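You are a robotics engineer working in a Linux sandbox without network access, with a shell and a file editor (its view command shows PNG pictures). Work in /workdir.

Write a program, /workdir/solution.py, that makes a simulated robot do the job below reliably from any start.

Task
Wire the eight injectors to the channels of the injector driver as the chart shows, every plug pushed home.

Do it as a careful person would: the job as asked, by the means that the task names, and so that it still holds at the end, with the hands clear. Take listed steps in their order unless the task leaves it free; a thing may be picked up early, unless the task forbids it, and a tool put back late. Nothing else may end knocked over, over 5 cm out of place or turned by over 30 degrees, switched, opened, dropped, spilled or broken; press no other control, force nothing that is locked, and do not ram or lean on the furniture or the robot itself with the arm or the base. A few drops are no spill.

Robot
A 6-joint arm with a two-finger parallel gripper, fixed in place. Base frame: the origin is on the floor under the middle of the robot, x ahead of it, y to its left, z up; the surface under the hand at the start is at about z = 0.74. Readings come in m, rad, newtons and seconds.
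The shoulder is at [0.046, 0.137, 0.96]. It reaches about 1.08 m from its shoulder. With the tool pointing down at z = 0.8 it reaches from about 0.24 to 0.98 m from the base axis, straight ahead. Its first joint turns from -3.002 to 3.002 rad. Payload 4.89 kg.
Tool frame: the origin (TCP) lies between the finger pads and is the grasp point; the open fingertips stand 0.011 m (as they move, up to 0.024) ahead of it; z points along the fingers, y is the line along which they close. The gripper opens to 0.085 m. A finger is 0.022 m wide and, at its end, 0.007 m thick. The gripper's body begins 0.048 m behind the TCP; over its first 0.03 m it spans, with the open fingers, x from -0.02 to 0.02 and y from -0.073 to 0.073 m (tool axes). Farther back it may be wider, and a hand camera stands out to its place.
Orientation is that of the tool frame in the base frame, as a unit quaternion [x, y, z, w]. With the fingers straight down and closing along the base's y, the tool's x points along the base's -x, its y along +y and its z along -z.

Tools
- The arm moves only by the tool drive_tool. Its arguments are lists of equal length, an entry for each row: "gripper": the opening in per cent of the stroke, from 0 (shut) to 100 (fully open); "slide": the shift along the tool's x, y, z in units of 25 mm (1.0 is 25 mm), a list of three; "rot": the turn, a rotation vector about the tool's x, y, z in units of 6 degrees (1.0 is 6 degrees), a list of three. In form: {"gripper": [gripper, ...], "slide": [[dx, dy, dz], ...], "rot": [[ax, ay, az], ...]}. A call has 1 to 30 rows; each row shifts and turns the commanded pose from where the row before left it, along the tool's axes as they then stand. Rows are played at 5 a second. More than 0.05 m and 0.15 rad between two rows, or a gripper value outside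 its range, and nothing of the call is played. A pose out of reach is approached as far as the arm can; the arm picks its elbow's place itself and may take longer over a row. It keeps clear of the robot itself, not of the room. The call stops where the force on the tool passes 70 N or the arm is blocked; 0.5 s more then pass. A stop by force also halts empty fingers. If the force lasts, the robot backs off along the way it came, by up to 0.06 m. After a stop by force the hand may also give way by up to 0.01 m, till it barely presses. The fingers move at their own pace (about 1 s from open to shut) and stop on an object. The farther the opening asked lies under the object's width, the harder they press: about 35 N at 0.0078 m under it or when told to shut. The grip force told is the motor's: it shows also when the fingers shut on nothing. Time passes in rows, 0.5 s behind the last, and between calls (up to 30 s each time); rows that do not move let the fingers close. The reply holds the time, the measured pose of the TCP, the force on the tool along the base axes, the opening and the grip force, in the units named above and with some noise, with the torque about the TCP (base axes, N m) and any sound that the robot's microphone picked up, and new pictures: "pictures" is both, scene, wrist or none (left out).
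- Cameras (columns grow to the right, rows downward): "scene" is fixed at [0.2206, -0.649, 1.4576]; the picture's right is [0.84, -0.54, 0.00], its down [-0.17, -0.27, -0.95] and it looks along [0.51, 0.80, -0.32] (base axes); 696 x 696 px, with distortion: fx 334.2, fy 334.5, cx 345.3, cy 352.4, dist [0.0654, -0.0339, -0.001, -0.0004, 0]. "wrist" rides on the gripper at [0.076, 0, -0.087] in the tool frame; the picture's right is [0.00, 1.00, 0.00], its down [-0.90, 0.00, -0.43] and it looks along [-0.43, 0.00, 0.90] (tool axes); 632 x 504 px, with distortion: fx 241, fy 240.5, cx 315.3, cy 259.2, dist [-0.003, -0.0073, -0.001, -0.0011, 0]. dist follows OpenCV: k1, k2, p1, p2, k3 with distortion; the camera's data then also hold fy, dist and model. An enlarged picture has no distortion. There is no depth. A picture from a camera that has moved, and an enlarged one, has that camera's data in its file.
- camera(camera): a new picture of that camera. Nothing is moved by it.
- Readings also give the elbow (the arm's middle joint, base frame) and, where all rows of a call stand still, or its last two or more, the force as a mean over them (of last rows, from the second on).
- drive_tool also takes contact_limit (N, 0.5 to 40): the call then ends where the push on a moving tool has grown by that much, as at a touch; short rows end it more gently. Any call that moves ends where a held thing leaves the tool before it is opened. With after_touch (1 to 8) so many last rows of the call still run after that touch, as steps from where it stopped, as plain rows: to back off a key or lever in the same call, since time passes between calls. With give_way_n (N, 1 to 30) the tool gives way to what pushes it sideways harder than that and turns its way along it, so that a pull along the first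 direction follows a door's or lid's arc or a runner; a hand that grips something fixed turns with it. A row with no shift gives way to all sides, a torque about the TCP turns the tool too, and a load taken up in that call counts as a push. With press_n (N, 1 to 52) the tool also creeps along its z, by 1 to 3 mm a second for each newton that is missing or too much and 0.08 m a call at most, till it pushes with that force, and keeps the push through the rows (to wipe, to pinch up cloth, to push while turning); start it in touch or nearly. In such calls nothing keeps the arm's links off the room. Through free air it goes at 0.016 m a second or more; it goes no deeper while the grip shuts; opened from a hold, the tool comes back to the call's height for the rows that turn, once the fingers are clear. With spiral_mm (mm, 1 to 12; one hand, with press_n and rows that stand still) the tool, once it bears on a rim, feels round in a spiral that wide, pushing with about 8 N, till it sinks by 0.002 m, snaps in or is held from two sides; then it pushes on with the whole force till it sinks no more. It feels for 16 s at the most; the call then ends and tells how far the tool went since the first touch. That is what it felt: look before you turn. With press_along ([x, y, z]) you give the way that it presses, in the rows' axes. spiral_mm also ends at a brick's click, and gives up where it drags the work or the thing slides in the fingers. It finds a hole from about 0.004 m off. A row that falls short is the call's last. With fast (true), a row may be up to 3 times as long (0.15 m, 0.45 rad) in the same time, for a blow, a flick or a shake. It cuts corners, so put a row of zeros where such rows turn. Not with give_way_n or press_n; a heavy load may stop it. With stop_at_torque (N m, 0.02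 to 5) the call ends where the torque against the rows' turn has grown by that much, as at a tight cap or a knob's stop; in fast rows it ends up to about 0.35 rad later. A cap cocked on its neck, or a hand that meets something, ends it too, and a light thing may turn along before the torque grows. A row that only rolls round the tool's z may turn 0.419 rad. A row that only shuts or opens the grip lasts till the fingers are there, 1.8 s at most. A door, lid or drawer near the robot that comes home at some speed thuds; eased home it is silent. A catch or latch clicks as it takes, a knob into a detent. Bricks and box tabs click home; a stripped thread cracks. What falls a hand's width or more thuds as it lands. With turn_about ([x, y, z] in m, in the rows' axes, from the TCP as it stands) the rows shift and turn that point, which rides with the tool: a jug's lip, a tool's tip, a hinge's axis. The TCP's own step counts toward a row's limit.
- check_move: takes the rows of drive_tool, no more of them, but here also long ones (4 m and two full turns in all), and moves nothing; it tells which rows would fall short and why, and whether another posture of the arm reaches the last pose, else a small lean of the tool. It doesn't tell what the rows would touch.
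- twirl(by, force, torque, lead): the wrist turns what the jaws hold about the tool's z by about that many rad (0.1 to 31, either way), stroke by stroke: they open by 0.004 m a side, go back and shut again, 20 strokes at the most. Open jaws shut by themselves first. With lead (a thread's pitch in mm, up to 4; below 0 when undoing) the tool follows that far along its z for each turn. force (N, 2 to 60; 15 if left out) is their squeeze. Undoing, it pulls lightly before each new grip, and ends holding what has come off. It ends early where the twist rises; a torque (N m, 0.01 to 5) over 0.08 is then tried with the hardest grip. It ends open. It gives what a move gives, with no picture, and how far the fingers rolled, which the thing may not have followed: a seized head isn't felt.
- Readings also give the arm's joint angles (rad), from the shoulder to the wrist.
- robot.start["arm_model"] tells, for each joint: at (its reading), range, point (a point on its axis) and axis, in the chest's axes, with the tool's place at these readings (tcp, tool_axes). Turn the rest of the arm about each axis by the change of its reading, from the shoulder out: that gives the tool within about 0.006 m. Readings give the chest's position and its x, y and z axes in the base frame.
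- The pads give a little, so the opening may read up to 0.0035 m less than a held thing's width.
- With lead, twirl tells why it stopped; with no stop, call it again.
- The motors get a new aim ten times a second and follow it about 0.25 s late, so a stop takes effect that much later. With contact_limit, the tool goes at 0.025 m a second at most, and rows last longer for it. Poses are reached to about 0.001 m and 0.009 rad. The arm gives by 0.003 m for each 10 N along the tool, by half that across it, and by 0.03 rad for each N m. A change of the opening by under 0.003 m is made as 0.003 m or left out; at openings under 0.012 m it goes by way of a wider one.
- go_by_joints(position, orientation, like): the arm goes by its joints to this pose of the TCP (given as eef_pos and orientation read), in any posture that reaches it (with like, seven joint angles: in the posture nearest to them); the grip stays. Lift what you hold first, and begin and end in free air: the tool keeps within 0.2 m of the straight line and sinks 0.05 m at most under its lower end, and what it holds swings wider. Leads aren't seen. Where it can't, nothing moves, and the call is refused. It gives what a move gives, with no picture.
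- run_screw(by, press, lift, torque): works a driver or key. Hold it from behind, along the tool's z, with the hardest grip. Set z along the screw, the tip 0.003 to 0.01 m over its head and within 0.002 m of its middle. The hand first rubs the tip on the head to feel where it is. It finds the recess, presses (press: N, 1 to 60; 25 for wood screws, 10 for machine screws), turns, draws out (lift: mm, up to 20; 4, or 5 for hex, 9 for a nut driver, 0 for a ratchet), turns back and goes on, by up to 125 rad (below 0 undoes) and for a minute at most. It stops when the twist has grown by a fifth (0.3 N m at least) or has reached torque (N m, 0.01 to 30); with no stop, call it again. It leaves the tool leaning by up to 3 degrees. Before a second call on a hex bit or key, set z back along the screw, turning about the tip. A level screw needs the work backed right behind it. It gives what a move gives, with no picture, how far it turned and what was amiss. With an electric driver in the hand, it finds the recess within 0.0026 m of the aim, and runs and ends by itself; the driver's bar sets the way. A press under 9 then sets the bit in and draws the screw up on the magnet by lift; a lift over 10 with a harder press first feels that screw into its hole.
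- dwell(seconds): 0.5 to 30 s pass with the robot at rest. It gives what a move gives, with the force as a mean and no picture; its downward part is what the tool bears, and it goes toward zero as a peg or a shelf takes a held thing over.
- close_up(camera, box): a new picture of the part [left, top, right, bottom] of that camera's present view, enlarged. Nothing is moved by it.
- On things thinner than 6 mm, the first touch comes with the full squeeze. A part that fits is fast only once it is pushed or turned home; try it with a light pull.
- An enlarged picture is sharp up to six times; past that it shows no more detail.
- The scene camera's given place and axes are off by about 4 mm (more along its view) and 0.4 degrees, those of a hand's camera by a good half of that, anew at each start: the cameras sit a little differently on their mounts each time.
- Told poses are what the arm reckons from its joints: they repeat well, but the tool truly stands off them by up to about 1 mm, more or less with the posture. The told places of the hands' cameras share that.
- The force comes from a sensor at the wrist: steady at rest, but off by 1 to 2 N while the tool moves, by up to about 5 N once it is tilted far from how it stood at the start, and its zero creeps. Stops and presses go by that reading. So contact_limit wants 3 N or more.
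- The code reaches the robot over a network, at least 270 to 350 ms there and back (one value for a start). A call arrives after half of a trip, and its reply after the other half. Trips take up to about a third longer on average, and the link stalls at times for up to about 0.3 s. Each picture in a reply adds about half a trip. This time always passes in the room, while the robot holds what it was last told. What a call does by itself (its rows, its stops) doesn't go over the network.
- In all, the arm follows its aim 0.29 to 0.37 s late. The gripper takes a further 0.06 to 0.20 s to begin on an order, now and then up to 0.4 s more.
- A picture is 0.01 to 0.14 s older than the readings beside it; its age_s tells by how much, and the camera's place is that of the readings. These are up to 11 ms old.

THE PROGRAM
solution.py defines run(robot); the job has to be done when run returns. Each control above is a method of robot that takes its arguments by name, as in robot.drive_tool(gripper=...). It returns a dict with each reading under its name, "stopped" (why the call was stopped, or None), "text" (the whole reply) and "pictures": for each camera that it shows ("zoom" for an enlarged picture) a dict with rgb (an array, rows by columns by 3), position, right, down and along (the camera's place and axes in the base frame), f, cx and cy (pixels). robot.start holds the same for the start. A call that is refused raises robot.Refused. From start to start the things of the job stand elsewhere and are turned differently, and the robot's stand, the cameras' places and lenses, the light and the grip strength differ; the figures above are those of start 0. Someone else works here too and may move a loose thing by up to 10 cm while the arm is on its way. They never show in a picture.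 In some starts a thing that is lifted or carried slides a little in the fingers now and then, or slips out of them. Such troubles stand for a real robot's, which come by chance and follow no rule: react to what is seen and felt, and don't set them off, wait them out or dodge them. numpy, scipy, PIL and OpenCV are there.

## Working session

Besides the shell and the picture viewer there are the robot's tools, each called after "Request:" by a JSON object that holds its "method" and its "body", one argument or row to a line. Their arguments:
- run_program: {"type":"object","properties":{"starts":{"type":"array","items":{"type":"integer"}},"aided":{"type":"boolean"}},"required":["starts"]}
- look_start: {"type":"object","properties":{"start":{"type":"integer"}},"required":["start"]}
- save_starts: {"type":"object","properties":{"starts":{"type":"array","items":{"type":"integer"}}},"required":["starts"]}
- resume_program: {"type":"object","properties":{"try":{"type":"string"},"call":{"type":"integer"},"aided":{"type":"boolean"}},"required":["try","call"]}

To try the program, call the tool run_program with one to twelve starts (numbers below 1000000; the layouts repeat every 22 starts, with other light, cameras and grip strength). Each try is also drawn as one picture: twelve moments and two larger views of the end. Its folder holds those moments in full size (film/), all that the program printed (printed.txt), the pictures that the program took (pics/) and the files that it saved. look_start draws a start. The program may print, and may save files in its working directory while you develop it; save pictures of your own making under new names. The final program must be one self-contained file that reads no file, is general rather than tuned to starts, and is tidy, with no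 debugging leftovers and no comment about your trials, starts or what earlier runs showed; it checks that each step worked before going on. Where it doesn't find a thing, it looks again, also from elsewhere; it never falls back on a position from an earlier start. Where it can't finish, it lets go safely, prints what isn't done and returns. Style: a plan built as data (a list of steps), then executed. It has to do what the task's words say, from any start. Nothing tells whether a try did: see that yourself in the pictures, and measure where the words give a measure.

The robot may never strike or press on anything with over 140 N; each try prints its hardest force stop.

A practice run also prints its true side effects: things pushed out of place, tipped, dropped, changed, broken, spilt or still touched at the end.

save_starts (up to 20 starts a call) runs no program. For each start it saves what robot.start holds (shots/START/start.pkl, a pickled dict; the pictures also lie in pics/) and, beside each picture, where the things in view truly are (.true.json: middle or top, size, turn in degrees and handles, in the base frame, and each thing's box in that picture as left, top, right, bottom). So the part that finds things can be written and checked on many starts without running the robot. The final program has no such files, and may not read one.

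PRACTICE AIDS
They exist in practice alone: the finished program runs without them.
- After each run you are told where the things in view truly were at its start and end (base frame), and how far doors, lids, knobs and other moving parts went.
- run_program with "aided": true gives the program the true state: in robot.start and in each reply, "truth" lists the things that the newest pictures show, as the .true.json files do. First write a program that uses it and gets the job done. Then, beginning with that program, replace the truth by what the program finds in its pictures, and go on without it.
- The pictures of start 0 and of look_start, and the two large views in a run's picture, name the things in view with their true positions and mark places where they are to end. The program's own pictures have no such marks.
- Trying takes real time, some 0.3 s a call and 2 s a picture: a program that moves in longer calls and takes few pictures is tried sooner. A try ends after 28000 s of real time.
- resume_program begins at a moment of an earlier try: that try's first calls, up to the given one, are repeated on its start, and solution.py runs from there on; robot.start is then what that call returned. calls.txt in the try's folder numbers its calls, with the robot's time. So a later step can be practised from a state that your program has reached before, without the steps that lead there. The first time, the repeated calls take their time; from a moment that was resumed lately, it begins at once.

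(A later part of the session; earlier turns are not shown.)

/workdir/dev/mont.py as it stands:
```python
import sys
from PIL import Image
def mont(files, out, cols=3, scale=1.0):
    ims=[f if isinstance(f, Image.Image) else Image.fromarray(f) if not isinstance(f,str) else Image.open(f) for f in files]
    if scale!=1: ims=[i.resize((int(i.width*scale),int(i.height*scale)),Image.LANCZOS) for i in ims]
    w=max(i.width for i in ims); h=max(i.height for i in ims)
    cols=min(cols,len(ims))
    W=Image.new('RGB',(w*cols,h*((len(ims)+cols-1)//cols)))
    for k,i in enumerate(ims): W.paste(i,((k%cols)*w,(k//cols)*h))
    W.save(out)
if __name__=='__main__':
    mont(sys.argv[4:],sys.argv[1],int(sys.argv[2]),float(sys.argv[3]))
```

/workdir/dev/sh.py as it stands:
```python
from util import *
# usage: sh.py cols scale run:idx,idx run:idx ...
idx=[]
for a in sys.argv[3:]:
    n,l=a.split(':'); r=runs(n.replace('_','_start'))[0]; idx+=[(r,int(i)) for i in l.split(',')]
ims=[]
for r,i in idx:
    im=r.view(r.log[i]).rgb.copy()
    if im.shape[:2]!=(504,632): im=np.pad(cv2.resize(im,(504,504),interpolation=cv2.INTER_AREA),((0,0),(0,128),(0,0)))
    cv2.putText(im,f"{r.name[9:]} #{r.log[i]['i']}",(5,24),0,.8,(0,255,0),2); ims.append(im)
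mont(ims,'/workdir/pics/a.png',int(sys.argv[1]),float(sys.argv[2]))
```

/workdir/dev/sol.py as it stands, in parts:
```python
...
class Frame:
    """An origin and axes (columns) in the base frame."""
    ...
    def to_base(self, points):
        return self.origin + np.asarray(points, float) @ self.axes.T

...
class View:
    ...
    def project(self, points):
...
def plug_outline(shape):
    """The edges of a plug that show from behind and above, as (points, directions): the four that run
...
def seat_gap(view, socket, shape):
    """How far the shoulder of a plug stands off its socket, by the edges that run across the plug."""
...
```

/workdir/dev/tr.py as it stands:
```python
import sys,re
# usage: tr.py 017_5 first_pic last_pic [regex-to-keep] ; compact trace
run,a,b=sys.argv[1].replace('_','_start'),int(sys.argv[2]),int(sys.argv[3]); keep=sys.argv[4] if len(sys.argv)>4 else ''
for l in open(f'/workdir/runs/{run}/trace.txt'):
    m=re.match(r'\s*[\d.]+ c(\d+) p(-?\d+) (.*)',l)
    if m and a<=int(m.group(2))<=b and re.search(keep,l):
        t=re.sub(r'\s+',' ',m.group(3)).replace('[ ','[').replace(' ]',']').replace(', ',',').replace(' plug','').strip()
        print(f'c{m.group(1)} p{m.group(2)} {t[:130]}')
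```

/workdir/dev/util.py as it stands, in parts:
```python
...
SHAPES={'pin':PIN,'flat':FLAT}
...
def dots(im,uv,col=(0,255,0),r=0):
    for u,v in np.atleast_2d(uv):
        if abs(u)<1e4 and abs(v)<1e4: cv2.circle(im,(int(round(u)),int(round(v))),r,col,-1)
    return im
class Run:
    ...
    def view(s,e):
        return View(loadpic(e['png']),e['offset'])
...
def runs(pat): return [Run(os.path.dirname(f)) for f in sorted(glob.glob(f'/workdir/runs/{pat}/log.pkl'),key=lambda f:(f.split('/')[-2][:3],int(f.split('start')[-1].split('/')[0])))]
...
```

```bash
cd /workdir/dev && python3 sh.py 4 0.6 025_125:3,15,21,22,23,27,43,47,54,55,66,67 && cd .. && python3 dev/tr.py 025_125 56 400 'saw|grip|SETB|STEP|lane' | cut -c1-150 | head -120
```

```text
c169 p56 lane [[-90.0,-57.0],[-90.0,-267.0]]
c173 p56 grip blue pin True [-22,23,48] 0 13.3
c191 p60 saw blue flat [-109,-266,6] -70 0.88
c193 p61 lane [[-140.0,-77.0],[-60.0,-367.0]]
c195 p62 saw blue flat [-108,-266,6] -71 0.89
c197 p62 mv grip [-110,-260,36] -71 F [-1.0,0.7,-0.3] w 26.2 stopped in row 1: the force on the tool changed by as much as was aske
c198 p62 grip blue flat False [-110,-259,55] -71 26.2
c201 p62 grip blue nose True [-104,-276,29] -71 19.9
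c210 p64 saw blue flat EDGE [-154,-74,8] -34 0.82
c211 p65 saw blue flat [-193,-41,6] 148 0.21
c213 p66 lane [[-90.0,-57.0],[-90.0,-267.0]]
c215 p67 saw blue pin [-151,-78,6] -25 0.51
c215 p67 SETBACK the blue flat is not where it was
c216 p68 STEP_injector D
c219 p70 saw blue flat EDGE [-154,-74,8] -34 0.82
c220 p71 saw blue flat [-193,-41,6] 147 0.22
c222 p72 lane [[-90.0,-57.0],[-90.0,-267.0]]
c224 p73 saw blue pin [-152,-78,6] -25 0.52
c224 p73 SETBACK the blue flat is not where it was
c225 p74 STEP_injector D
c227 p75 lane [[-90.0,-57.0],[-90.0,-267.0]]
c231 p75 grip blue pin True [-21,23,47] 0 13.3
c250 p79 saw blue flat [-86,-260,6] -41 0.88
c252 p80 lane [[-140.0,-87.0],[-60.0,-377.0]]
c254 p81 saw blue flat [-83,-263,6] -39 0.89
c256 p81 mv grip [-87,-260,32] -39 F [-2.8,-0.1,2.1] w 25.9 stopped in row 1: the force on the tool changed by as much as was aske
c257 p81 grip blue flat False [-89,-257,53] -39 25.9
c260 p81 grip blue nose True [-74,-268,29] -39 19.2
c273 p85 saw blue flat EDGE [-235,-64,8] 158 0.35
c275 p86 lane [[-80.0,-87.0],[-60.0,-377.0]]
c279 p86 grip blue pin True [-21,23,48] 0 13.3
c297 p90 saw blue flat [-78,-277,6] -32 0.87
c299 p91 lane [[-140.0,-97.0],[-60.0,-377.0]]
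c301 p92 saw blue flat [-77,-278,6] -29 0.89
c304 p92 grip blue flat True [-82,-275,29] -29 19.2
c310 p92 SETBACK the flat does not come to lie within reach
c311 p93 STEP_channel D
c311 p93 STEP_injector D
c313 p94 lane [[-90.0,-57.0],[-90.0,-267.0]]
c317 p94 grip blue pin True [-21,23,48] 0 13.3
c335 p98 saw blue flat [-109,-258,6] -58 0.87
c337 p99 lane [[-140.0,-77.0],[-80.0,-347.0]]
c339 p100 saw blue flat [-108,-260,6] -59 0.89
c341 p100 mv grip [-112,-256,31] -59 F [-3.2,3.5,8.3] w 25.9 stopped in row 1: the force on the tool changed by as much as was aske
c342 p100 grip blue flat True [-112,-256,32] -59 18.5
c351 p102 saw blue flat EDGE [-139,-76,8] -35 0.79
c352 p103 saw blue flat [-176,-39,6] 131 0.13
c354 p104 lane [[-80.0,-57.0],[-90.0,-267.0]]
c356 p105 saw blue pin [-137,-80,6] -29 0.57
c356 p105 SETBACK the blue flat is not where it was
c357 p106 STEP_injector D
c360 p108 saw blue flat EDGE [-139,-76,8] -35 0.8
c361 p109 saw blue flat [-175,-40,6] 131 0.14
c363 p110 lane [[-80.0,-137.0],[-150.0,-427.0]]
c365 p111 saw blue pin [-136,-80,6] -31 0.52
c365 p111 SETBACK the blue flat is not where it was
c366 p112 STEP_injector D
c368 p113 lane [[-80.0,-57.0],[-90.0,-267.0]]
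c372 p113 grip blue pin True [-21,23,48] 0 13.3
c390 p117 saw blue flat [-73,-261,6] -32 0.89
c392 p118 lane [[-140.0,-87.0],[-60.0,-377.0]]
c394 p119 saw blue flat [-71,-262,6] -35 0.82
c397 p119 grip blue flat True [-76,-259,30] -35 19.6
c406 p121 saw blue flat EDGE [-139,-84,8] -27 0.87
c407 p122 saw blue flat [-182,-53,10] -39 0.12 TILT12
c408 p123 saw blue pin [-65,22,6] 59 0.07
c410 p124 lane [[-80.0,-57.0],[-90.0,-267.0]]
c412 p125 saw blue pin [-135,-88,6] -22 0.47
c412 p125 SETBACK the blue flat is not where it was
c413 p126 STEP_injector D
c416 p128 saw blue flat EDGE [-139,-84,8] -26 0.86
c417 p129 saw blue flat [-180,-53,6] 155 0.11
c419 p130 lane [[-80.0,-137.0],[-150.0,-427.0]]
c421 p131 saw blue flat EDGE [-138,-87,8] -21 0.6
c426 p131 grip blue flat False [-145,-84,54] -21 21.7
c431 p131 grip blue nose False [-131,-90,54] -21 22.0
c436 p131 grip blue cord False [-179,-71,50] -21 8.0
c439 p131 SETBACK the fingers do not get at the blue flat
c440 p132 STEP_injector D
c442 p133 lane [[-80.0,-77.0],[-80.0,-347.0]]
c446 p133 grip blue pin True [-21,23,48] 0 13.3
c464 p137 saw blue flat [-84,-262,6] -19 0.88
c465 p138 saw blue flat [-137,-232,6] -88 0.05
c467 p139 lane [[-90.0,-57.0],[-70.0,-267.0]]
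c469 p140 saw blue flat [-83,-263,6] -19 0.92
c472 p140 grip blue flat True [-88,-262,29] -19 19.2
c481 p142 saw blue flat [-179,-89,6] -95 0.9
c483 p143 lane [[-80.0,-57.0],[-70.0,-267.0]]
c485 p144 saw blue flat [-180,-91,6] -93 0.89
c488 p144 grip blue flat True [-179,-85,30] -93 19.2
c497 p146 saw blue flat EDGE [-101,-80,8] -48 0.9
c498 p147 saw blue flat [-130,-36,6] 130 0.13
c500 p148 lane [[-140.0,-137.0],[-150.0,-427.0]]
c502 p149 saw blue flat [-101,-83,6] -47 0.55
c507 p149 grip blue flat False [-106,-77,55] -47 25.9
c512 p149 grip blue nose False [-95,-89,54] -47 25.9
c514 p149 mv grip [-130,-53,29] -47 F [-1.4,-0.3,1.8] w 8.0 stopped in row 1: the force on the tool changed by as much as was aske
c515 p149 grip blue cord False [-130,-52,50] -47 8.0
c518 p149 SETBACK the fingers do not get at the blue flat
c519 p150 STEP_injector D
c521 p151 lane [[-90.0,-57.0],[-70.0,-267.0]]
c525 p151 grip blue pin True [-21,22,48] 0 13.3
c543 p155 saw blue flat [-51,-214,6] -11 0.86
c545 p156 lane [[-130.0,-87.0],[-70.0,-297.0]]
c547 p157 saw blue flat [-52,-216,6] -15 0.92
c550 p157 grip blue flat True [-56,-214,29] -15 18.9
c559 p159 saw blue flat EDGE [-130,-88,8] -23 0.87
c560 p160 saw blue flat [-173,-57,6] 134 0.1
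c562 p161 lane [[-90.0,-57.0],[-70.0,-267.0]]
c564 p162 saw blue pin [-126,-91,6] -19 0.54
c564 p162 SETBACK the blue flat is not where it was
c565 p163 STEP withdraw
```

View /workdir/pics/a.png

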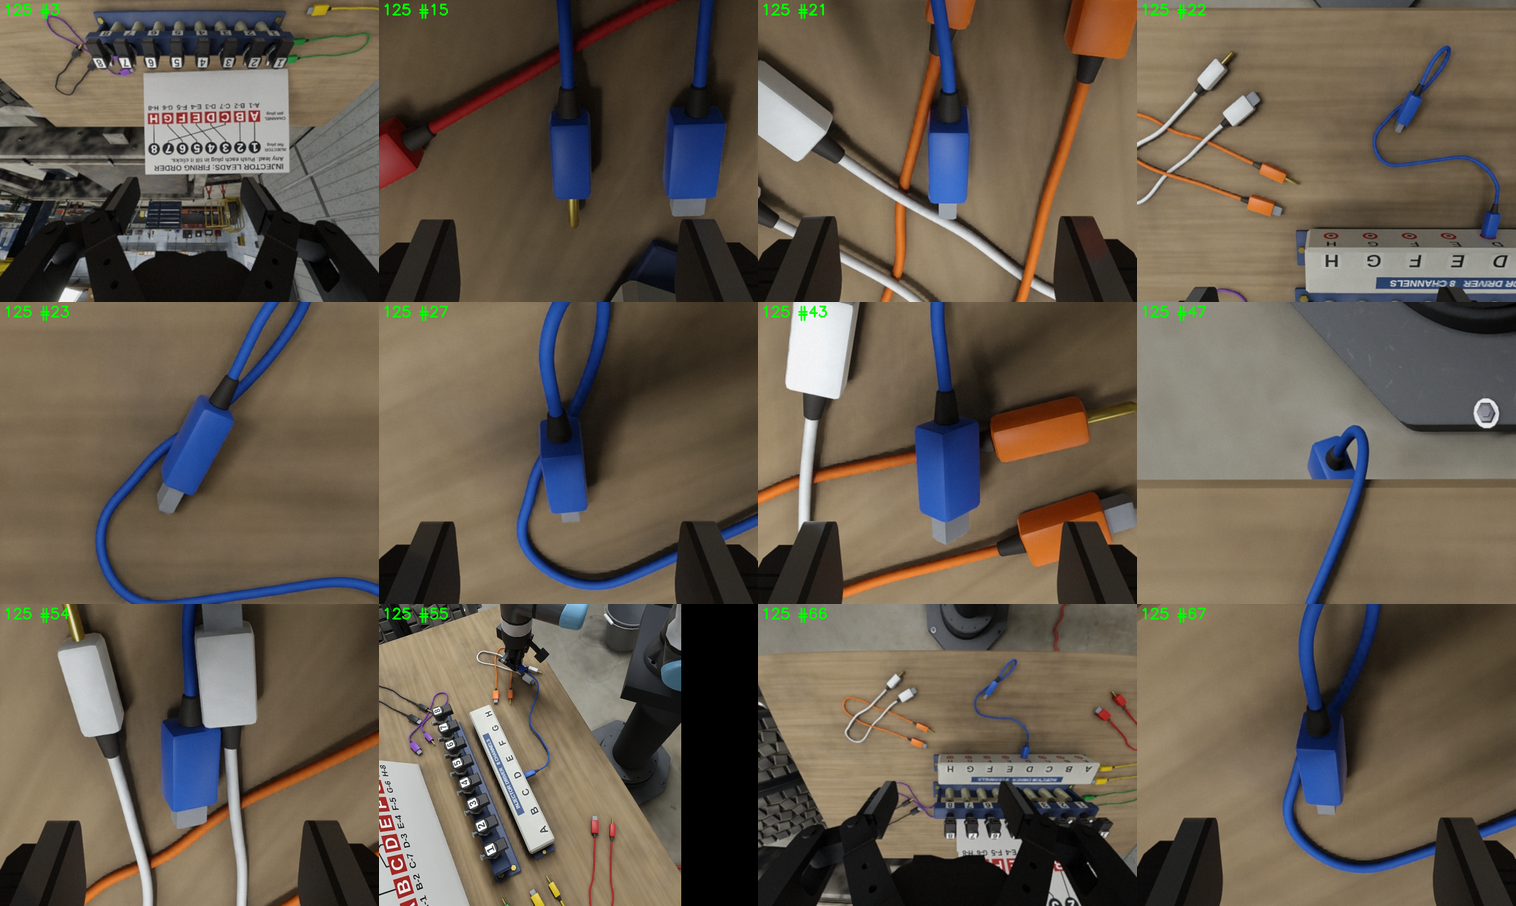

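```bash
cd /workdir && for s in 122 123 124 126 127 128 129 130 131; do echo "== $s: $(grep -E 'STEP|grip .* flat|grip .* nose|grip .* cord|chose|SETBACK|RAKED|caught|climb.*stopped' runs/025_start$s/trace.txt | sed -E 's/^ *[0-9.]+ c[0-9]+ p[0-9]+ +//; s/STEP plug_channel/\n/; s/STEP plug_injector.*/|/; s/STEP.*//; s/chose [a-z]+ //; s/ plug//; s/grip [a-z]+ //; s/ \[.*\] / /; s/mv climb.*/CLIMBSTOP/' | tr '\n' ' ' | sed -E 's/ +/ /g; s/True //g')"; done; cd dev; cat sh.py | head -30
```

```text
== 122:  0.0 c0 p-1 D pin hoist | flat -81 16.7 E pin draw | flat -64 17.0 F pin hoist | flat -75 17.0 G pin hoist | flat -68 17.0 H pin draw | flat -36 17.0 C pin draw | flat 34 17.0 B pin draw | flat 25 17.0 A pin hoist | flat 66 17.0 
== 123:  0.0 c0 p-1 D pin hoist | flat -104 17.2 E pin hoist | flat False -106 26.0 nose False -106 26.0 cord -106 2.0 flat -26 16.8 F pin hoist | flat -70 16.8 G flat hoist flat 62 18.0 | flat -61 16.8 H pin hoist | flat -43 17.2 C pin draw | flat 34 16.8 B pin draw | flat 22 16.8 A pin draw | flat 29 17.2 
== 124:  0.0 c0 p-1 D pin hoist | flat -78 17.2 E pin hoist | flat False -80 26.5 nose -80 16.8 flat -38 16.8 F pin draw | flat -39 16.8 G pin hoist | flat -71 17.2 H pin draw | flat -29 16.8 C pin hoist | flat 69 16.8 B pin draw | flat 21 17.2 A pin hoist | flat 64 17.2 
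== 126:  0.0 c0 p-1 D pin hoist | flat -102 17.2 E pin hoist | flat -67 16.8 F pin draw | flat -35 16.8 G pin hoist | flat -55 16.8 H pin draw | flat -33 16.8 C pin draw | flat 30 16.8 B pin draw | flat 19 16.8 A pin hoist | flat 69 16.8 
== 127:  0.0 c0 p-1 D pin hoist | flat -98 16.7 E pin hoist | flat -67 16.7 F pin draw | flat -1 17.3 G pin hoist | flat -69 16.7 H pin draw | flat -24 16.7 C pin draw | flat 23 16.7 B pin draw | flat 25 16.7 A pin hoist | flat 74 16.7 
== 128:  0.0 c0 p-1 D pin hoist | flat -109 16.7 E pin hoist | flat -69 16.7 F pin draw | flat -31 16.7 G pin hoist | flat -73 17.3 H pin draw | flat -32 17.3 C pin hoist | flat 63 17.3 B pin draw | flat 24 17.3 SETBACK the yellow flat has shifted in the fingers | flat 32 16.7 A pin draw | flat 31 16.7 
== 129:  0.0 c0 p-1 D pin hoist | flat -108 17.2 E pin draw | flat -37 17.2 F pin hoist | flat -73 16.8 G pin hoist | flat -72 16.8 H pin draw | flat -25 16.8 C pin hoist | flat 79 17.2 B pin draw | flat 28 16.8 A pin hoist | flat 70 16.8 
== 130:  0.0 c0 p-1 D pin hoist | flat -95 16.7 E pin hoist | flat -78 17.1 F pin draw | flat -4 16.7 G pin hoist | flat -64 16.7 H pin draw | flat -32 16.7 C pin hoist | flat 82 17.1 B flat hoist flat -74 16.7 | flat 78 16.7 A pin hoist | flat 64 17.1 
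== 131:  0.0 c0 p-1 D pin hoist | flat -91 17.3 E pin hoist | flat -67 17.3 F pin draw | flat -32 16.6 G pin hoist | flat -68 17.3 H pin draw | flat -36 17.3 C pin hoist | flat 67 16.6 B pin draw | flat 19 16.6 A pin draw | flat 30 16.6 
from util import *
# usage: sh.py cols scale run:idx,idx run:idx ...
idx=[]
for a in sys.argv[3:]:
    n,l=a.split(':'); r=runs(n.replace('_','_start'))[0]; idx+=[(r,int(i)) for i in l.split(',')]
ims=[]
for r,i in idx:
    im=r.view(r.log[i]).rgb.copy()
    if im.shape[:2]!=(504,632): im=np.pad(cv2.resize(im,(504,504),interpolation=cv2.INTER_AREA),((0,0),(0,128),(0,0)))
    cv2.putText(im,f"{r.name[9:]} #{r.log[i]['i']}",(5,24),0,.8,(0,255,0),2); ims.append(im)
mont(ims,'/workdir/pics/a.png',int(sys.argv[1]),float(sys.argv[2]))
```

```bash
cd /workdir/dev && python3 sh.py 4 0.62 025_122:-2 025_123:-2 025_124:-2 025_126:-2 025_127:-2 025_128:-2 025_129:-2 025_130:-2,-1 025_131:-2,-1 025_122:-1 && echo ok
```

```text
ok
```

View /workdir/pics/a.png

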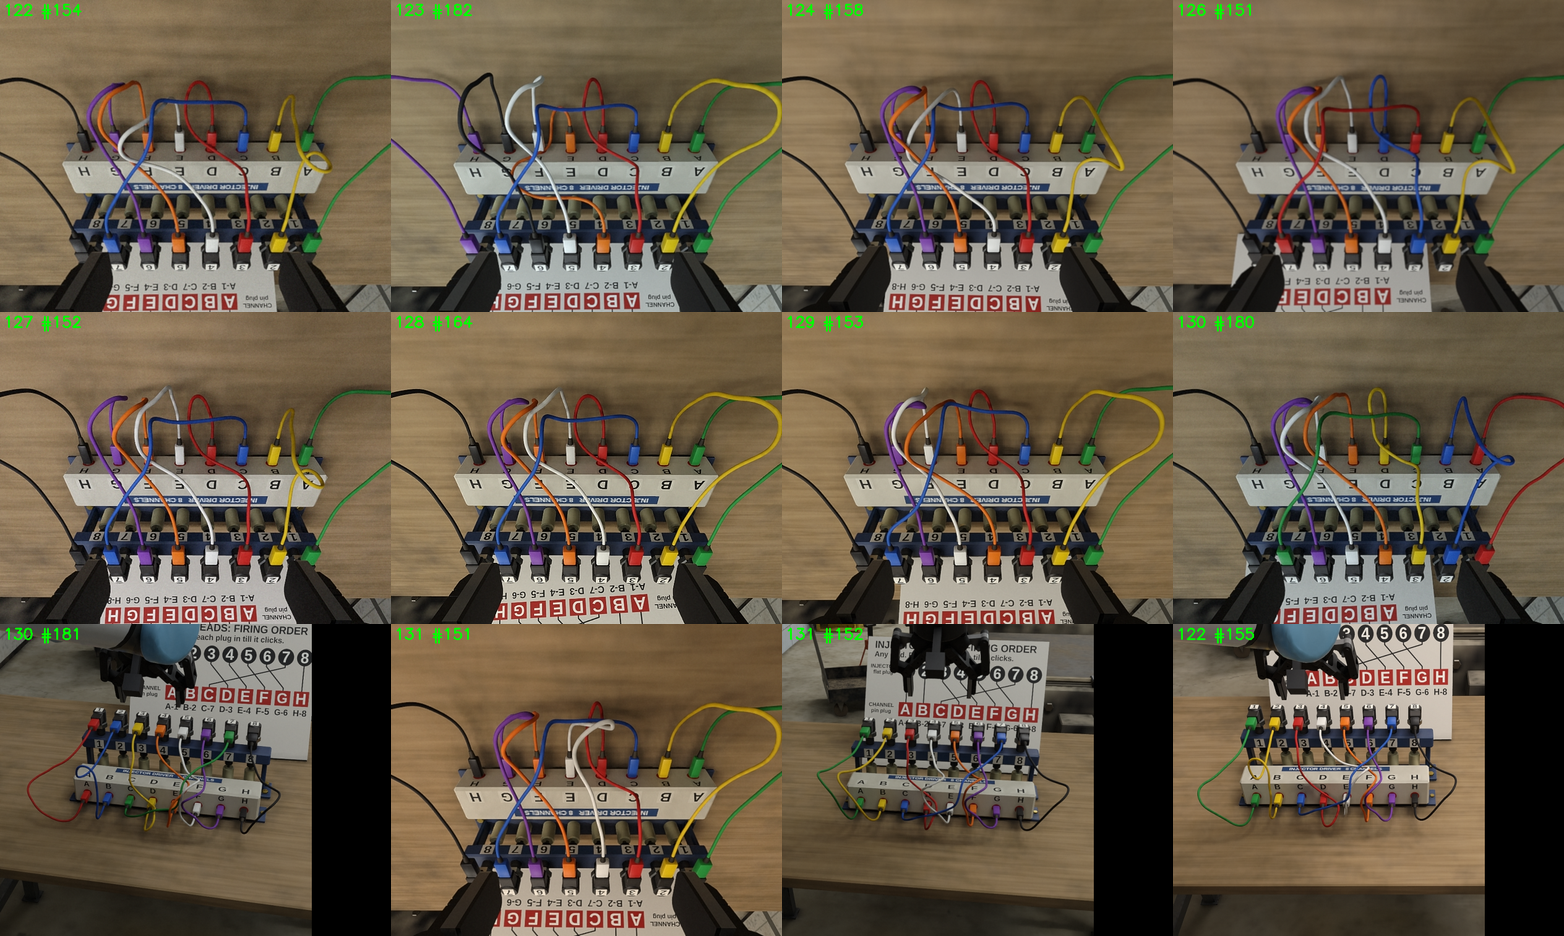

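```bash
cd /workdir && grep -E " gap (pin|flat) (1\.|0\.[6-9]|-1\.[6-9]|-2)" runs/025_*/trace.txt | cut -c1-100; cat dev/util.py | head -60; ls dev
```

```text
runs/025_start122/trace.txt: 572.1 c280 p100   gap flat -2.0
runs/025_start123/trace.txt: 343.5 c166 p53   gap pin 1.8
runs/025_start123/trace.txt: 570.5 c278 p98   gap flat 1.0
runs/025_start126/trace.txt: 532.1 c280 p97   gap flat -1.8
runs/025_start127/trace.txt: 494.0 c248 p87   gap pin 0.6
runs/025_start127/trace.txt: 548.7 c273 p94   gap flat -2.0
runs/025_start128/trace.txt: 497.3 c254 p92   gap pin 0.6
runs/025_start129/trace.txt: 512.0 c257 p92   gap pin 0.6
runs/025_start129/trace.txt: 568.1 c283 p100   gap flat -2.0
runs/025_start130/trace.txt: 507.9 c267 p102   gap pin 0.6
runs/025_start131/trace.txt:  71.8 c36 p12   gap pin 0.6
import sys,pickle,glob,json,time,os
sys.path.insert(0,'/workdir/dev')
from sol import *
from mont import mont
SHAPES={'pin':PIN,'flat':FLAT}
from PIL import Image
np.set_printoptions(precision=4, suppress=True, linewidth=200)
def loadpic(png):
    d=json.load(open(png[:-4]+'.json')); d['rgb']=np.array(Image.open(png).convert('RGB')); return d
def shots(pat): return [(f.split('/')[-2],pickle.load(open(f,'rb'))) for f in sorted(glob.glob(f'/workdir/runs/{pat}/shots.pkl'))]
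def dots(im,uv,col=(0,255,0),r=0):
    for u,v in np.atleast_2d(uv):
        if abs(u)<1e4 and abs(v)<1e4: cv2.circle(im,(int(round(u)),int(round(v))),r,col,-1)
    return im
class Run:
    def __init__(s,d):
        s.dir=d if d.startswith('/') else '/workdir/runs/'+d; s.name=s.dir.split('/')[-1]
        s.d=pickle.load(open(s.dir+'/log.pkl','rb')); s.log=s.d['log']; s.rig=Frame(*s.d['rig']) if s.d['rig'] else None
        s.chart=Frame(*s.d['chart']) if s.d['chart'] else None; s._pal=None
        P=sorted((f for f in glob.glob(s.dir+'/pics/*.png') if '/000_' not in f),key=lambda f:int(f.split('/')[-1].split('_')[0]))
        for i,(e,f) in enumerate(zip(s.log,P)): e['png']=f; e['i']=i
    @property
    def pal(s):
        if s._pal is None: s._pal=Palette(s.d['wood'])
        return s._pal
    def view(s,e):
        return View(loadpic(e['png']),e['offset'])
    def bench(s):
        b=Bench(None); b.rig=s.rig; b.chart=s.chart; b.palette=s.pal; return b
def runs(pat): return [Run(os.path.dirname(f)) for f in sorted(glob.glob(f'/workdir/runs/{pat}/log.pkl'),key=lambda f:(f.split('/')[-2][:3],int(f.split('start')[-1].split('/')[0])))]
def show(r,idx,out='/workdir/pics/a.png',cols=2,scale=1.0):
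    ims=[]
    for k in idx:
        rr,i=(r,k) if not isinstance(k,tuple) else k
        im=rr.view(rr.log[i]).rgb.copy(); cv2.putText(im,f"{rr.name[4:]} #{rr.log[i]['i']} {rr.log[i]['who'][0]}",(5,20),0,.7,(0,255,0),2); ims.append(im)
    mont(ims,out,cols,scale)
base0.py
build.sh
ed.py
exp_common.py
exp_lift.py
explore1.py
explore2.py
explore3.py
explore4.py
explore5.py
full1.py
full2.py
full3.py
full4.py
full5.py
hooks.py
mkresume.py
mont.py
resume.py
sh.py
sol.py
survey1.py
survey2.py
survey3.py
t10.py
t9.py
t_chart.py
t_clear.py
t_det.py
t_edge.py
t_fing.py
t_held.py
t_held2.py
t_held3.py
t_held4.py
t_held5.py
t_held6.py
t_hoist.py
t_lane.py
t_lay.py
t_loop.py
t_pal.py
t_press.py
t_rig.py
t_route.py
t_tilt.py
t_trace.py
t_width.py
tr.py
util.py
v1.py
v2.py
v3.py
v4.py
```

```bash
cd /workdir && python3 dev/tr.py 025_123 51 54 | cut -c1-150; cat > dev/t_gap.py <<'EOF'
from util import *
ims=[]
for a in sys.argv[1:]:
    n,l=a.split(':'); r=runs(n.replace('_','_start'))[0]
    for i in l.split(','):
        e=r.log[int(i)]; v=r.view(e); s=Frame(*e['seat']); sh=SHAPES[e['kind']]
        g=seat_gap(v,s,sh); im=v.rgb.copy()
        for gap,col in ((0,(0,255,0)),(g,(255,0,255))):
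            sh_,re_,_,bo=plug_outline(sh)[0]
            for p,_ in (sh_,re_,bo): dots(im,v.project(s.to_base(p-[gap,0,0])),col,1)
        cv2.putText(im,f"{n} #{i} {g*1e3:.1f}",(5,24),0,.8,(0,255,0),2); ims.append(im)
mont(ims,'/workdir/pics/a.png',3,0.85)
EOF
cd dev && python3 t_gap.py 025_123:53,98 025_122:100 025_127:94,87 025_130:172 ; grep " gap " ../runs/025_start130/trace.txt | tail -3
```

```text
c149 p51 saw white pin [-90,-319,6] 93 0.89
c152 p51 grip white pin True [-90,-325,30] 93 13.3
c154 p51 mv hoist_and_lay [-91,-328,531] 93 F [0.1,0.7,0.0] w 12.8
c155 p51 mv hoist_and_lay [-81,-368,440] 71 F [-0.0,1.1,1.2] w 12.8
c156 p51 mv hoist_and_lay [-90,-152,59] 70 F [0.5,1.5,0.8] w 12.8
c157 p51 mv bring_to_channel [-48,-69,53] 0 F [-0.4,0.8,-0.1] w 13.3
c158 p52 socket pin [-0.2 0.2 0.2] 0.73
c158 p52 held pin [18. 0. -25.1] tip [-1. 0.2 0.5] [0.3 1.3 0.7] 0.68
c159 p52 adv -19.0 [-18.5 -1. -0.2] [-0. 0.8 0.8] 13.3
c160 p52 adv -11.0 [-11.5 -0. 0.3] [-5.5 2.4 1.7] 13.3
c161 p52 adv -8.0 [-9. 0. 0.3] [-6.5 1.7 1.] 12.8
c162 p52 adv 7.0 [-1.8 -0.4 -0.5] [-28.9 4.3 5.7] 13.3 heard: snap
c163 p52 adv -0.8 [-1.9 -0.5 0.4] [-8. 1.7 3.5] 13.3
c166 p53 gap pin 1.8
c166 p53 STEP_injector F
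c167 p53 mv climb [-40,-209,211] 0 F [-0.0,1.7,0.2] w 21.9
 836.8 c429 p160   gap flat -0.2
 895.7 c456 p168   gap pin -1.0
 953.6 c482 p177   gap flat -0.2Traceback (most recent call last):
  File "/workdir/dev/t_gap.py", line 6, in <module>
    e=r.log[int(i)]; v=r.view(e); s=Frame(*e['seat']); sh=SHAPES[e['kind']]
                                           ~^^^^^^^^
KeyError: 'seat'
```

```bash
cd /workdir/dev && python3 t_gap.py 025_123:53,98 025_122:100 025_127:94,87 025_130:168 && echo ok
```

```text
ok
```

View /workdir/pics/a.png

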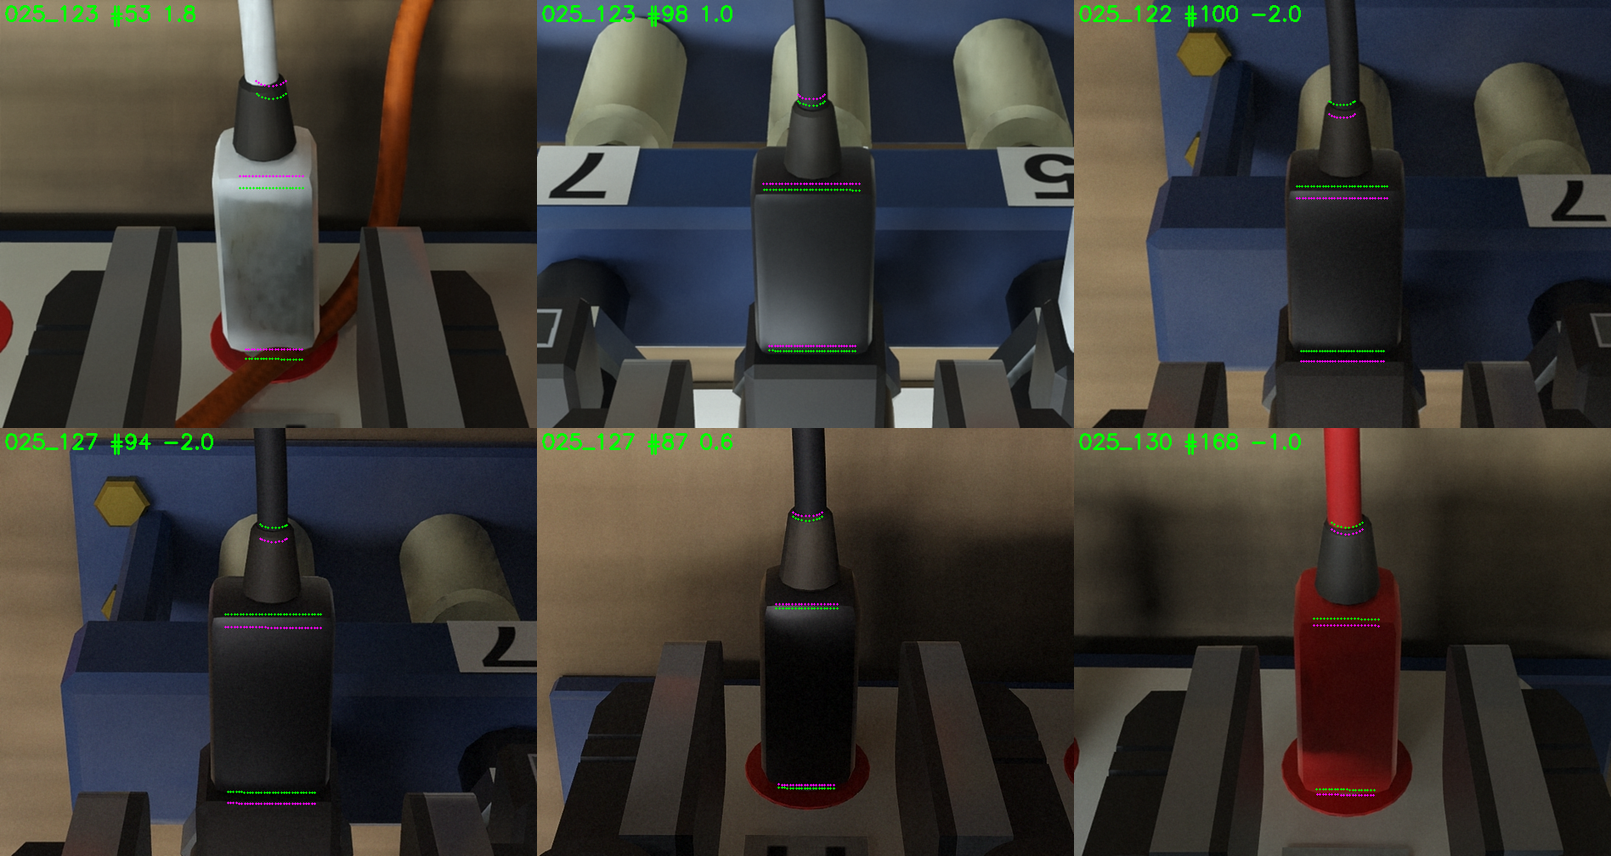

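```bash
cd /workdir; python3 dev/tr.py 025_123 24 52 'saw orange|grip|mv|lane|chose' | cut -c1-130; cd dev && python3 sh.py 3 0.8 025_123:41,42,49,50,52,53 && echo ok
```

```text
c65 p24 saw orange pin [-109,-155,6] 81 0.82
c66 p25 chose orange pin hoist
c68 p26 lane [[-90.0,-103.0],[-140.0,-343.0]]
c70 p27 saw orange pin [-109,-156,6] 84 0.83
c73 p27 grip orange pin True [-109,-161,30] 84 13.3
c75 p27 mv climb [-110,-165,210] 84 F [-0.4,0.6,-0.1] w 12.8
c76 p27 mv hoist_and_lay [-110,-165,530] 84 F [0.1,1.0,0.3] w 12.8
c77 p27 mv hoist_and_lay [-127,-320,440] 71 F [0.0,1.2,0.8] w 12.8
c78 p27 mv hoist_and_lay [-91,-105,58] 70 F [0.1,1.1,1.1] w 12.8
c79 p27 mv bring_to_channel [-48,-22,53] 0 F [-0.9,1.1,0.7] w 13.3
c89 p29 mv climb [-40,-162,210] -1 F [-0.2,1.9,-0.4] w 21.9
c92 p31 saw orange flat [-109,-298,6] -108 0.88
c93 p32 saw orange pin [-47,-19,6] -169 0.15
c94 p33 saw orange pin [-53,-22,10] -171 0.12 TILT-12
c95 p34 saw orange pin [-120,-91,6] -135 0.06
c97 p35 lane [[-90.0,-103.0],[-150.0,-343.0]]
c99 p36 saw orange flat [-109,-297,6] -106 0.92
c101 p36 mv grip [-108,-292,36] -106 F [-0.4,1.3,1.2] w 25.7 stopped in row 1: the force on the tool changed by as much as was ask
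c102 p36 grip orange flat False [-107,-290,53] -106 26.0
c104 p36 mv grip [-111,-307,38] -106 F [-0.6,0.6,2.4] w 26.0 stopped in row 1: the force on the tool changed by as much as was ask
c105 p36 grip orange nose False [-112,-304,54] -106 26.0
c107 p36 mv grip [-98,-258,27] -106 F [0.2,2.3,5.3] w 7.7
c108 p36 mv grip [-98,-258,27] -106 F [-1.1,2.1,5.0] w 2.0
c108 p36 grip orange cord True [-98,-258,27] -106 2.0
c110 p36 mv draw_in [-92,-103,60] 0 F [0.1,1.0,0.4] w 2.0
c111 p36 mv lay_down [-92,-103,59] 0 F [0.7,0.8,0.4] w 2.0
c112 p36 mv lay_down [-89,-102,35] 0 F [-0.4,1.2,1.7] w 2.0
c115 p36 mv climb [-93,-162,210] 0 F [-0.6,1.1,0.9] w 30.8
c118 p38 saw orange flat [-34,-112,6] -30 0.92
c119 p39 saw orange pin [-48,-16,6] -174 0.19
c120 p40 saw orange pin [-77,-27,6] 32 0.09
c121 p41 saw orange pin [-111,-51,6] 12 0.08
c123 p42 lane [[-90.0,-103.0],[-140.0,-343.0]]
c125 p43 saw orange flat [-35,-113,6] -26 0.93
c128 p43 grip orange flat True [-40,-111,30] -26 16.8
c129 p43 mv bring_to_injector [-44,-109,64] -26 F [-0.3,1.4,0.0] w 16.8
c130 p43 mv climb [-60,-163,210] 0 F [-0.1,1.4,0.2] w 16.8
c131 p43 mv bring_to_injector [48,23,169] 0 F [-0.6,0.5,1.3] w 16.8
c145 p49 chose white pin hoist
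c147 p50 lane [[-90.0,-149.0],[-100.0,-389.0]]
c152 p51 grip white pin True [-90,-325,30] 93 13.3
c154 p51 mv hoist_and_lay [-91,-328,531] 93 F [0.1,0.7,0.0] w 12.8
c155 p51 mv hoist_and_lay [-81,-368,440] 71 F [-0.0,1.1,1.2] w 12.8
c156 p51 mv hoist_and_lay [-90,-152,59] 70 F [0.5,1.5,0.8] w 12.8
c157 p51 mv bring_to_channel [-48,-69,53] 0 F [-0.4,0.8,-0.1] w 13.3
ok
```

View /workdir/pics/a.png

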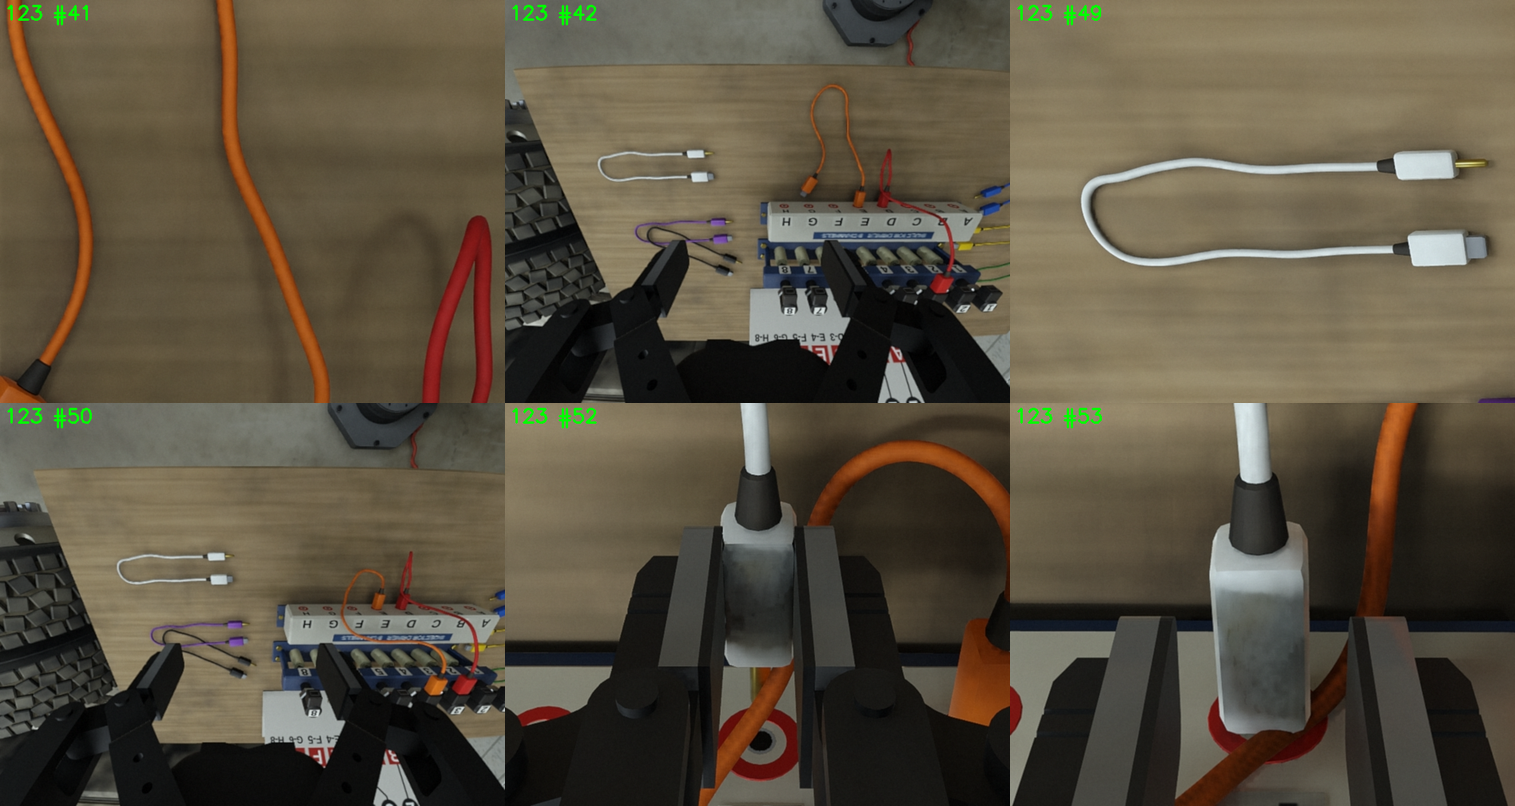

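```bash
cd /workdir && cp -r src src_v25 && cat dev/mkresume.py dev/ed.py && cat dev/resume.py | cut -c1-220
```

```text
# usage: mkresume.py 019_15 CALL "seated-dict-literal" "statements"  -> dev/resume.py (append after full5.py)
import sys, pickle, base64, json, glob, numpy as np
from PIL import Image
name=sys.argv[1].replace('_','_start'); call=int(sys.argv[2]); k=name.split('start')[1]
L=pickle.load(open(f'/workdir/runs/{name}/log.pkl','rb')); st=pickle.load(open(f'/workdir/shots/{k}/start.pkl','rb'))
def plain(v):
    if isinstance(v,dict): return {a:plain(b) for a,b in v.items() if a not in('rgb','truth','text')}
    if isinstance(v,(list,tuple)): return [plain(b) for b in v]
    return v.tolist() if hasattr(v,'tolist') else v
D=plain(dict(start=st,rig=L['rig'],chart=L['chart'],wood=L['wood'],offset=L['log'][-3]['offset']))
open('/workdir/dev/resume.py','w').write(f'''
D = {D!r}
def _run(robot):
    now = robot.start; robot.start = D['start']; robot.start['pictures']['wrist']['rgb'] = np.zeros((504, 632, 3))
    job = Job(robot); G['job'] = job; arm, b, hand = job.arm, job.bench, job.hand
    arm.reading = now; arm.aim = arm.pose; arm.opening = arm.width; arm.camera_offset = np.array(D['offset'])
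    b.rig, b.chart, b.palette = Frame(*D['rig']), Frame(*D['chart']), Palette(np.array(D['wood'])); b.wiring = [0, 1, 6, 2, 3, 4, 5, 7]; b.sides = working_sides(b.wiring)
    for c, colour in {sys.argv[3]}.items():
        b.seated['pin', CHANNELS.index(c[0])] = colour
        if len(c) == 1: b.seated['flat', b.wiring[CHANNELS.index(c)]] = colour
    {sys.argv[4]}
''')
def sub(p, old, new, n=1):
    p='/workdir/src/'+p; s=open(p).read(); assert s.count(old)==n, (p, old, s.count(old)); open(p,'w').write(s.replace(old,new))
def between(p, a, b):
    s=open('/workdir/src/'+p).read(); i=s.index(a); return s[i:s.index(b,i)]

D = {'start': {'stopped': None, 't': 0.0, 'eef_pos': [0.4602, 0.4218, 1.0844], 'orientation': [0.0, 1.0, 0.0, 0.001], 'force': [0.0, 0.0, 0.0], 'ft_torque': [0.0, 0.0, 0.0], 'width': 0.0853, 'grip_force': 0.0, 'joint ang
def _run(robot):
    now = robot.start; robot.start = D['start']; robot.start['pictures']['wrist']['rgb'] = np.zeros((504, 632, 3))
    job = Job(robot); G['job'] = job; arm, b, hand = job.arm, job.bench, job.hand
    arm.reading = now; arm.aim = arm.pose; arm.opening = arm.width; arm.camera_offset = np.array(D['offset'])
    b.rig, b.chart, b.palette = Frame(*D['rig']), Frame(*D['chart']), Palette(np.array(D['wood'])); b.wiring = [0, 1, 6, 2, 3, 4, 5, 7]; b.sides = working_sides(b.wiring)
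    for c, colour in dict(D='red',E='orange',F='black',G='purple',H='white',C='blue',B='yellow').items():
        b.seated['pin', CHANNELS.index(c[0])] = colour
        if len(c) == 1: b.seated['flat', b.wiring[CHANNELS.index(c)]] = colour
    global ACT_ON_GAP; ACT_ON_GAP = True; job.execute([('a', job.plug_channel, 0), ('a', job.plug_injector, 0)])
```

Request:
{"method": "save_starts", "body": {
  "starts": [123]
}}

```text
shots/123: start.pkl, pics/000_scene.true.json, pics/000_wrist.true.json
```

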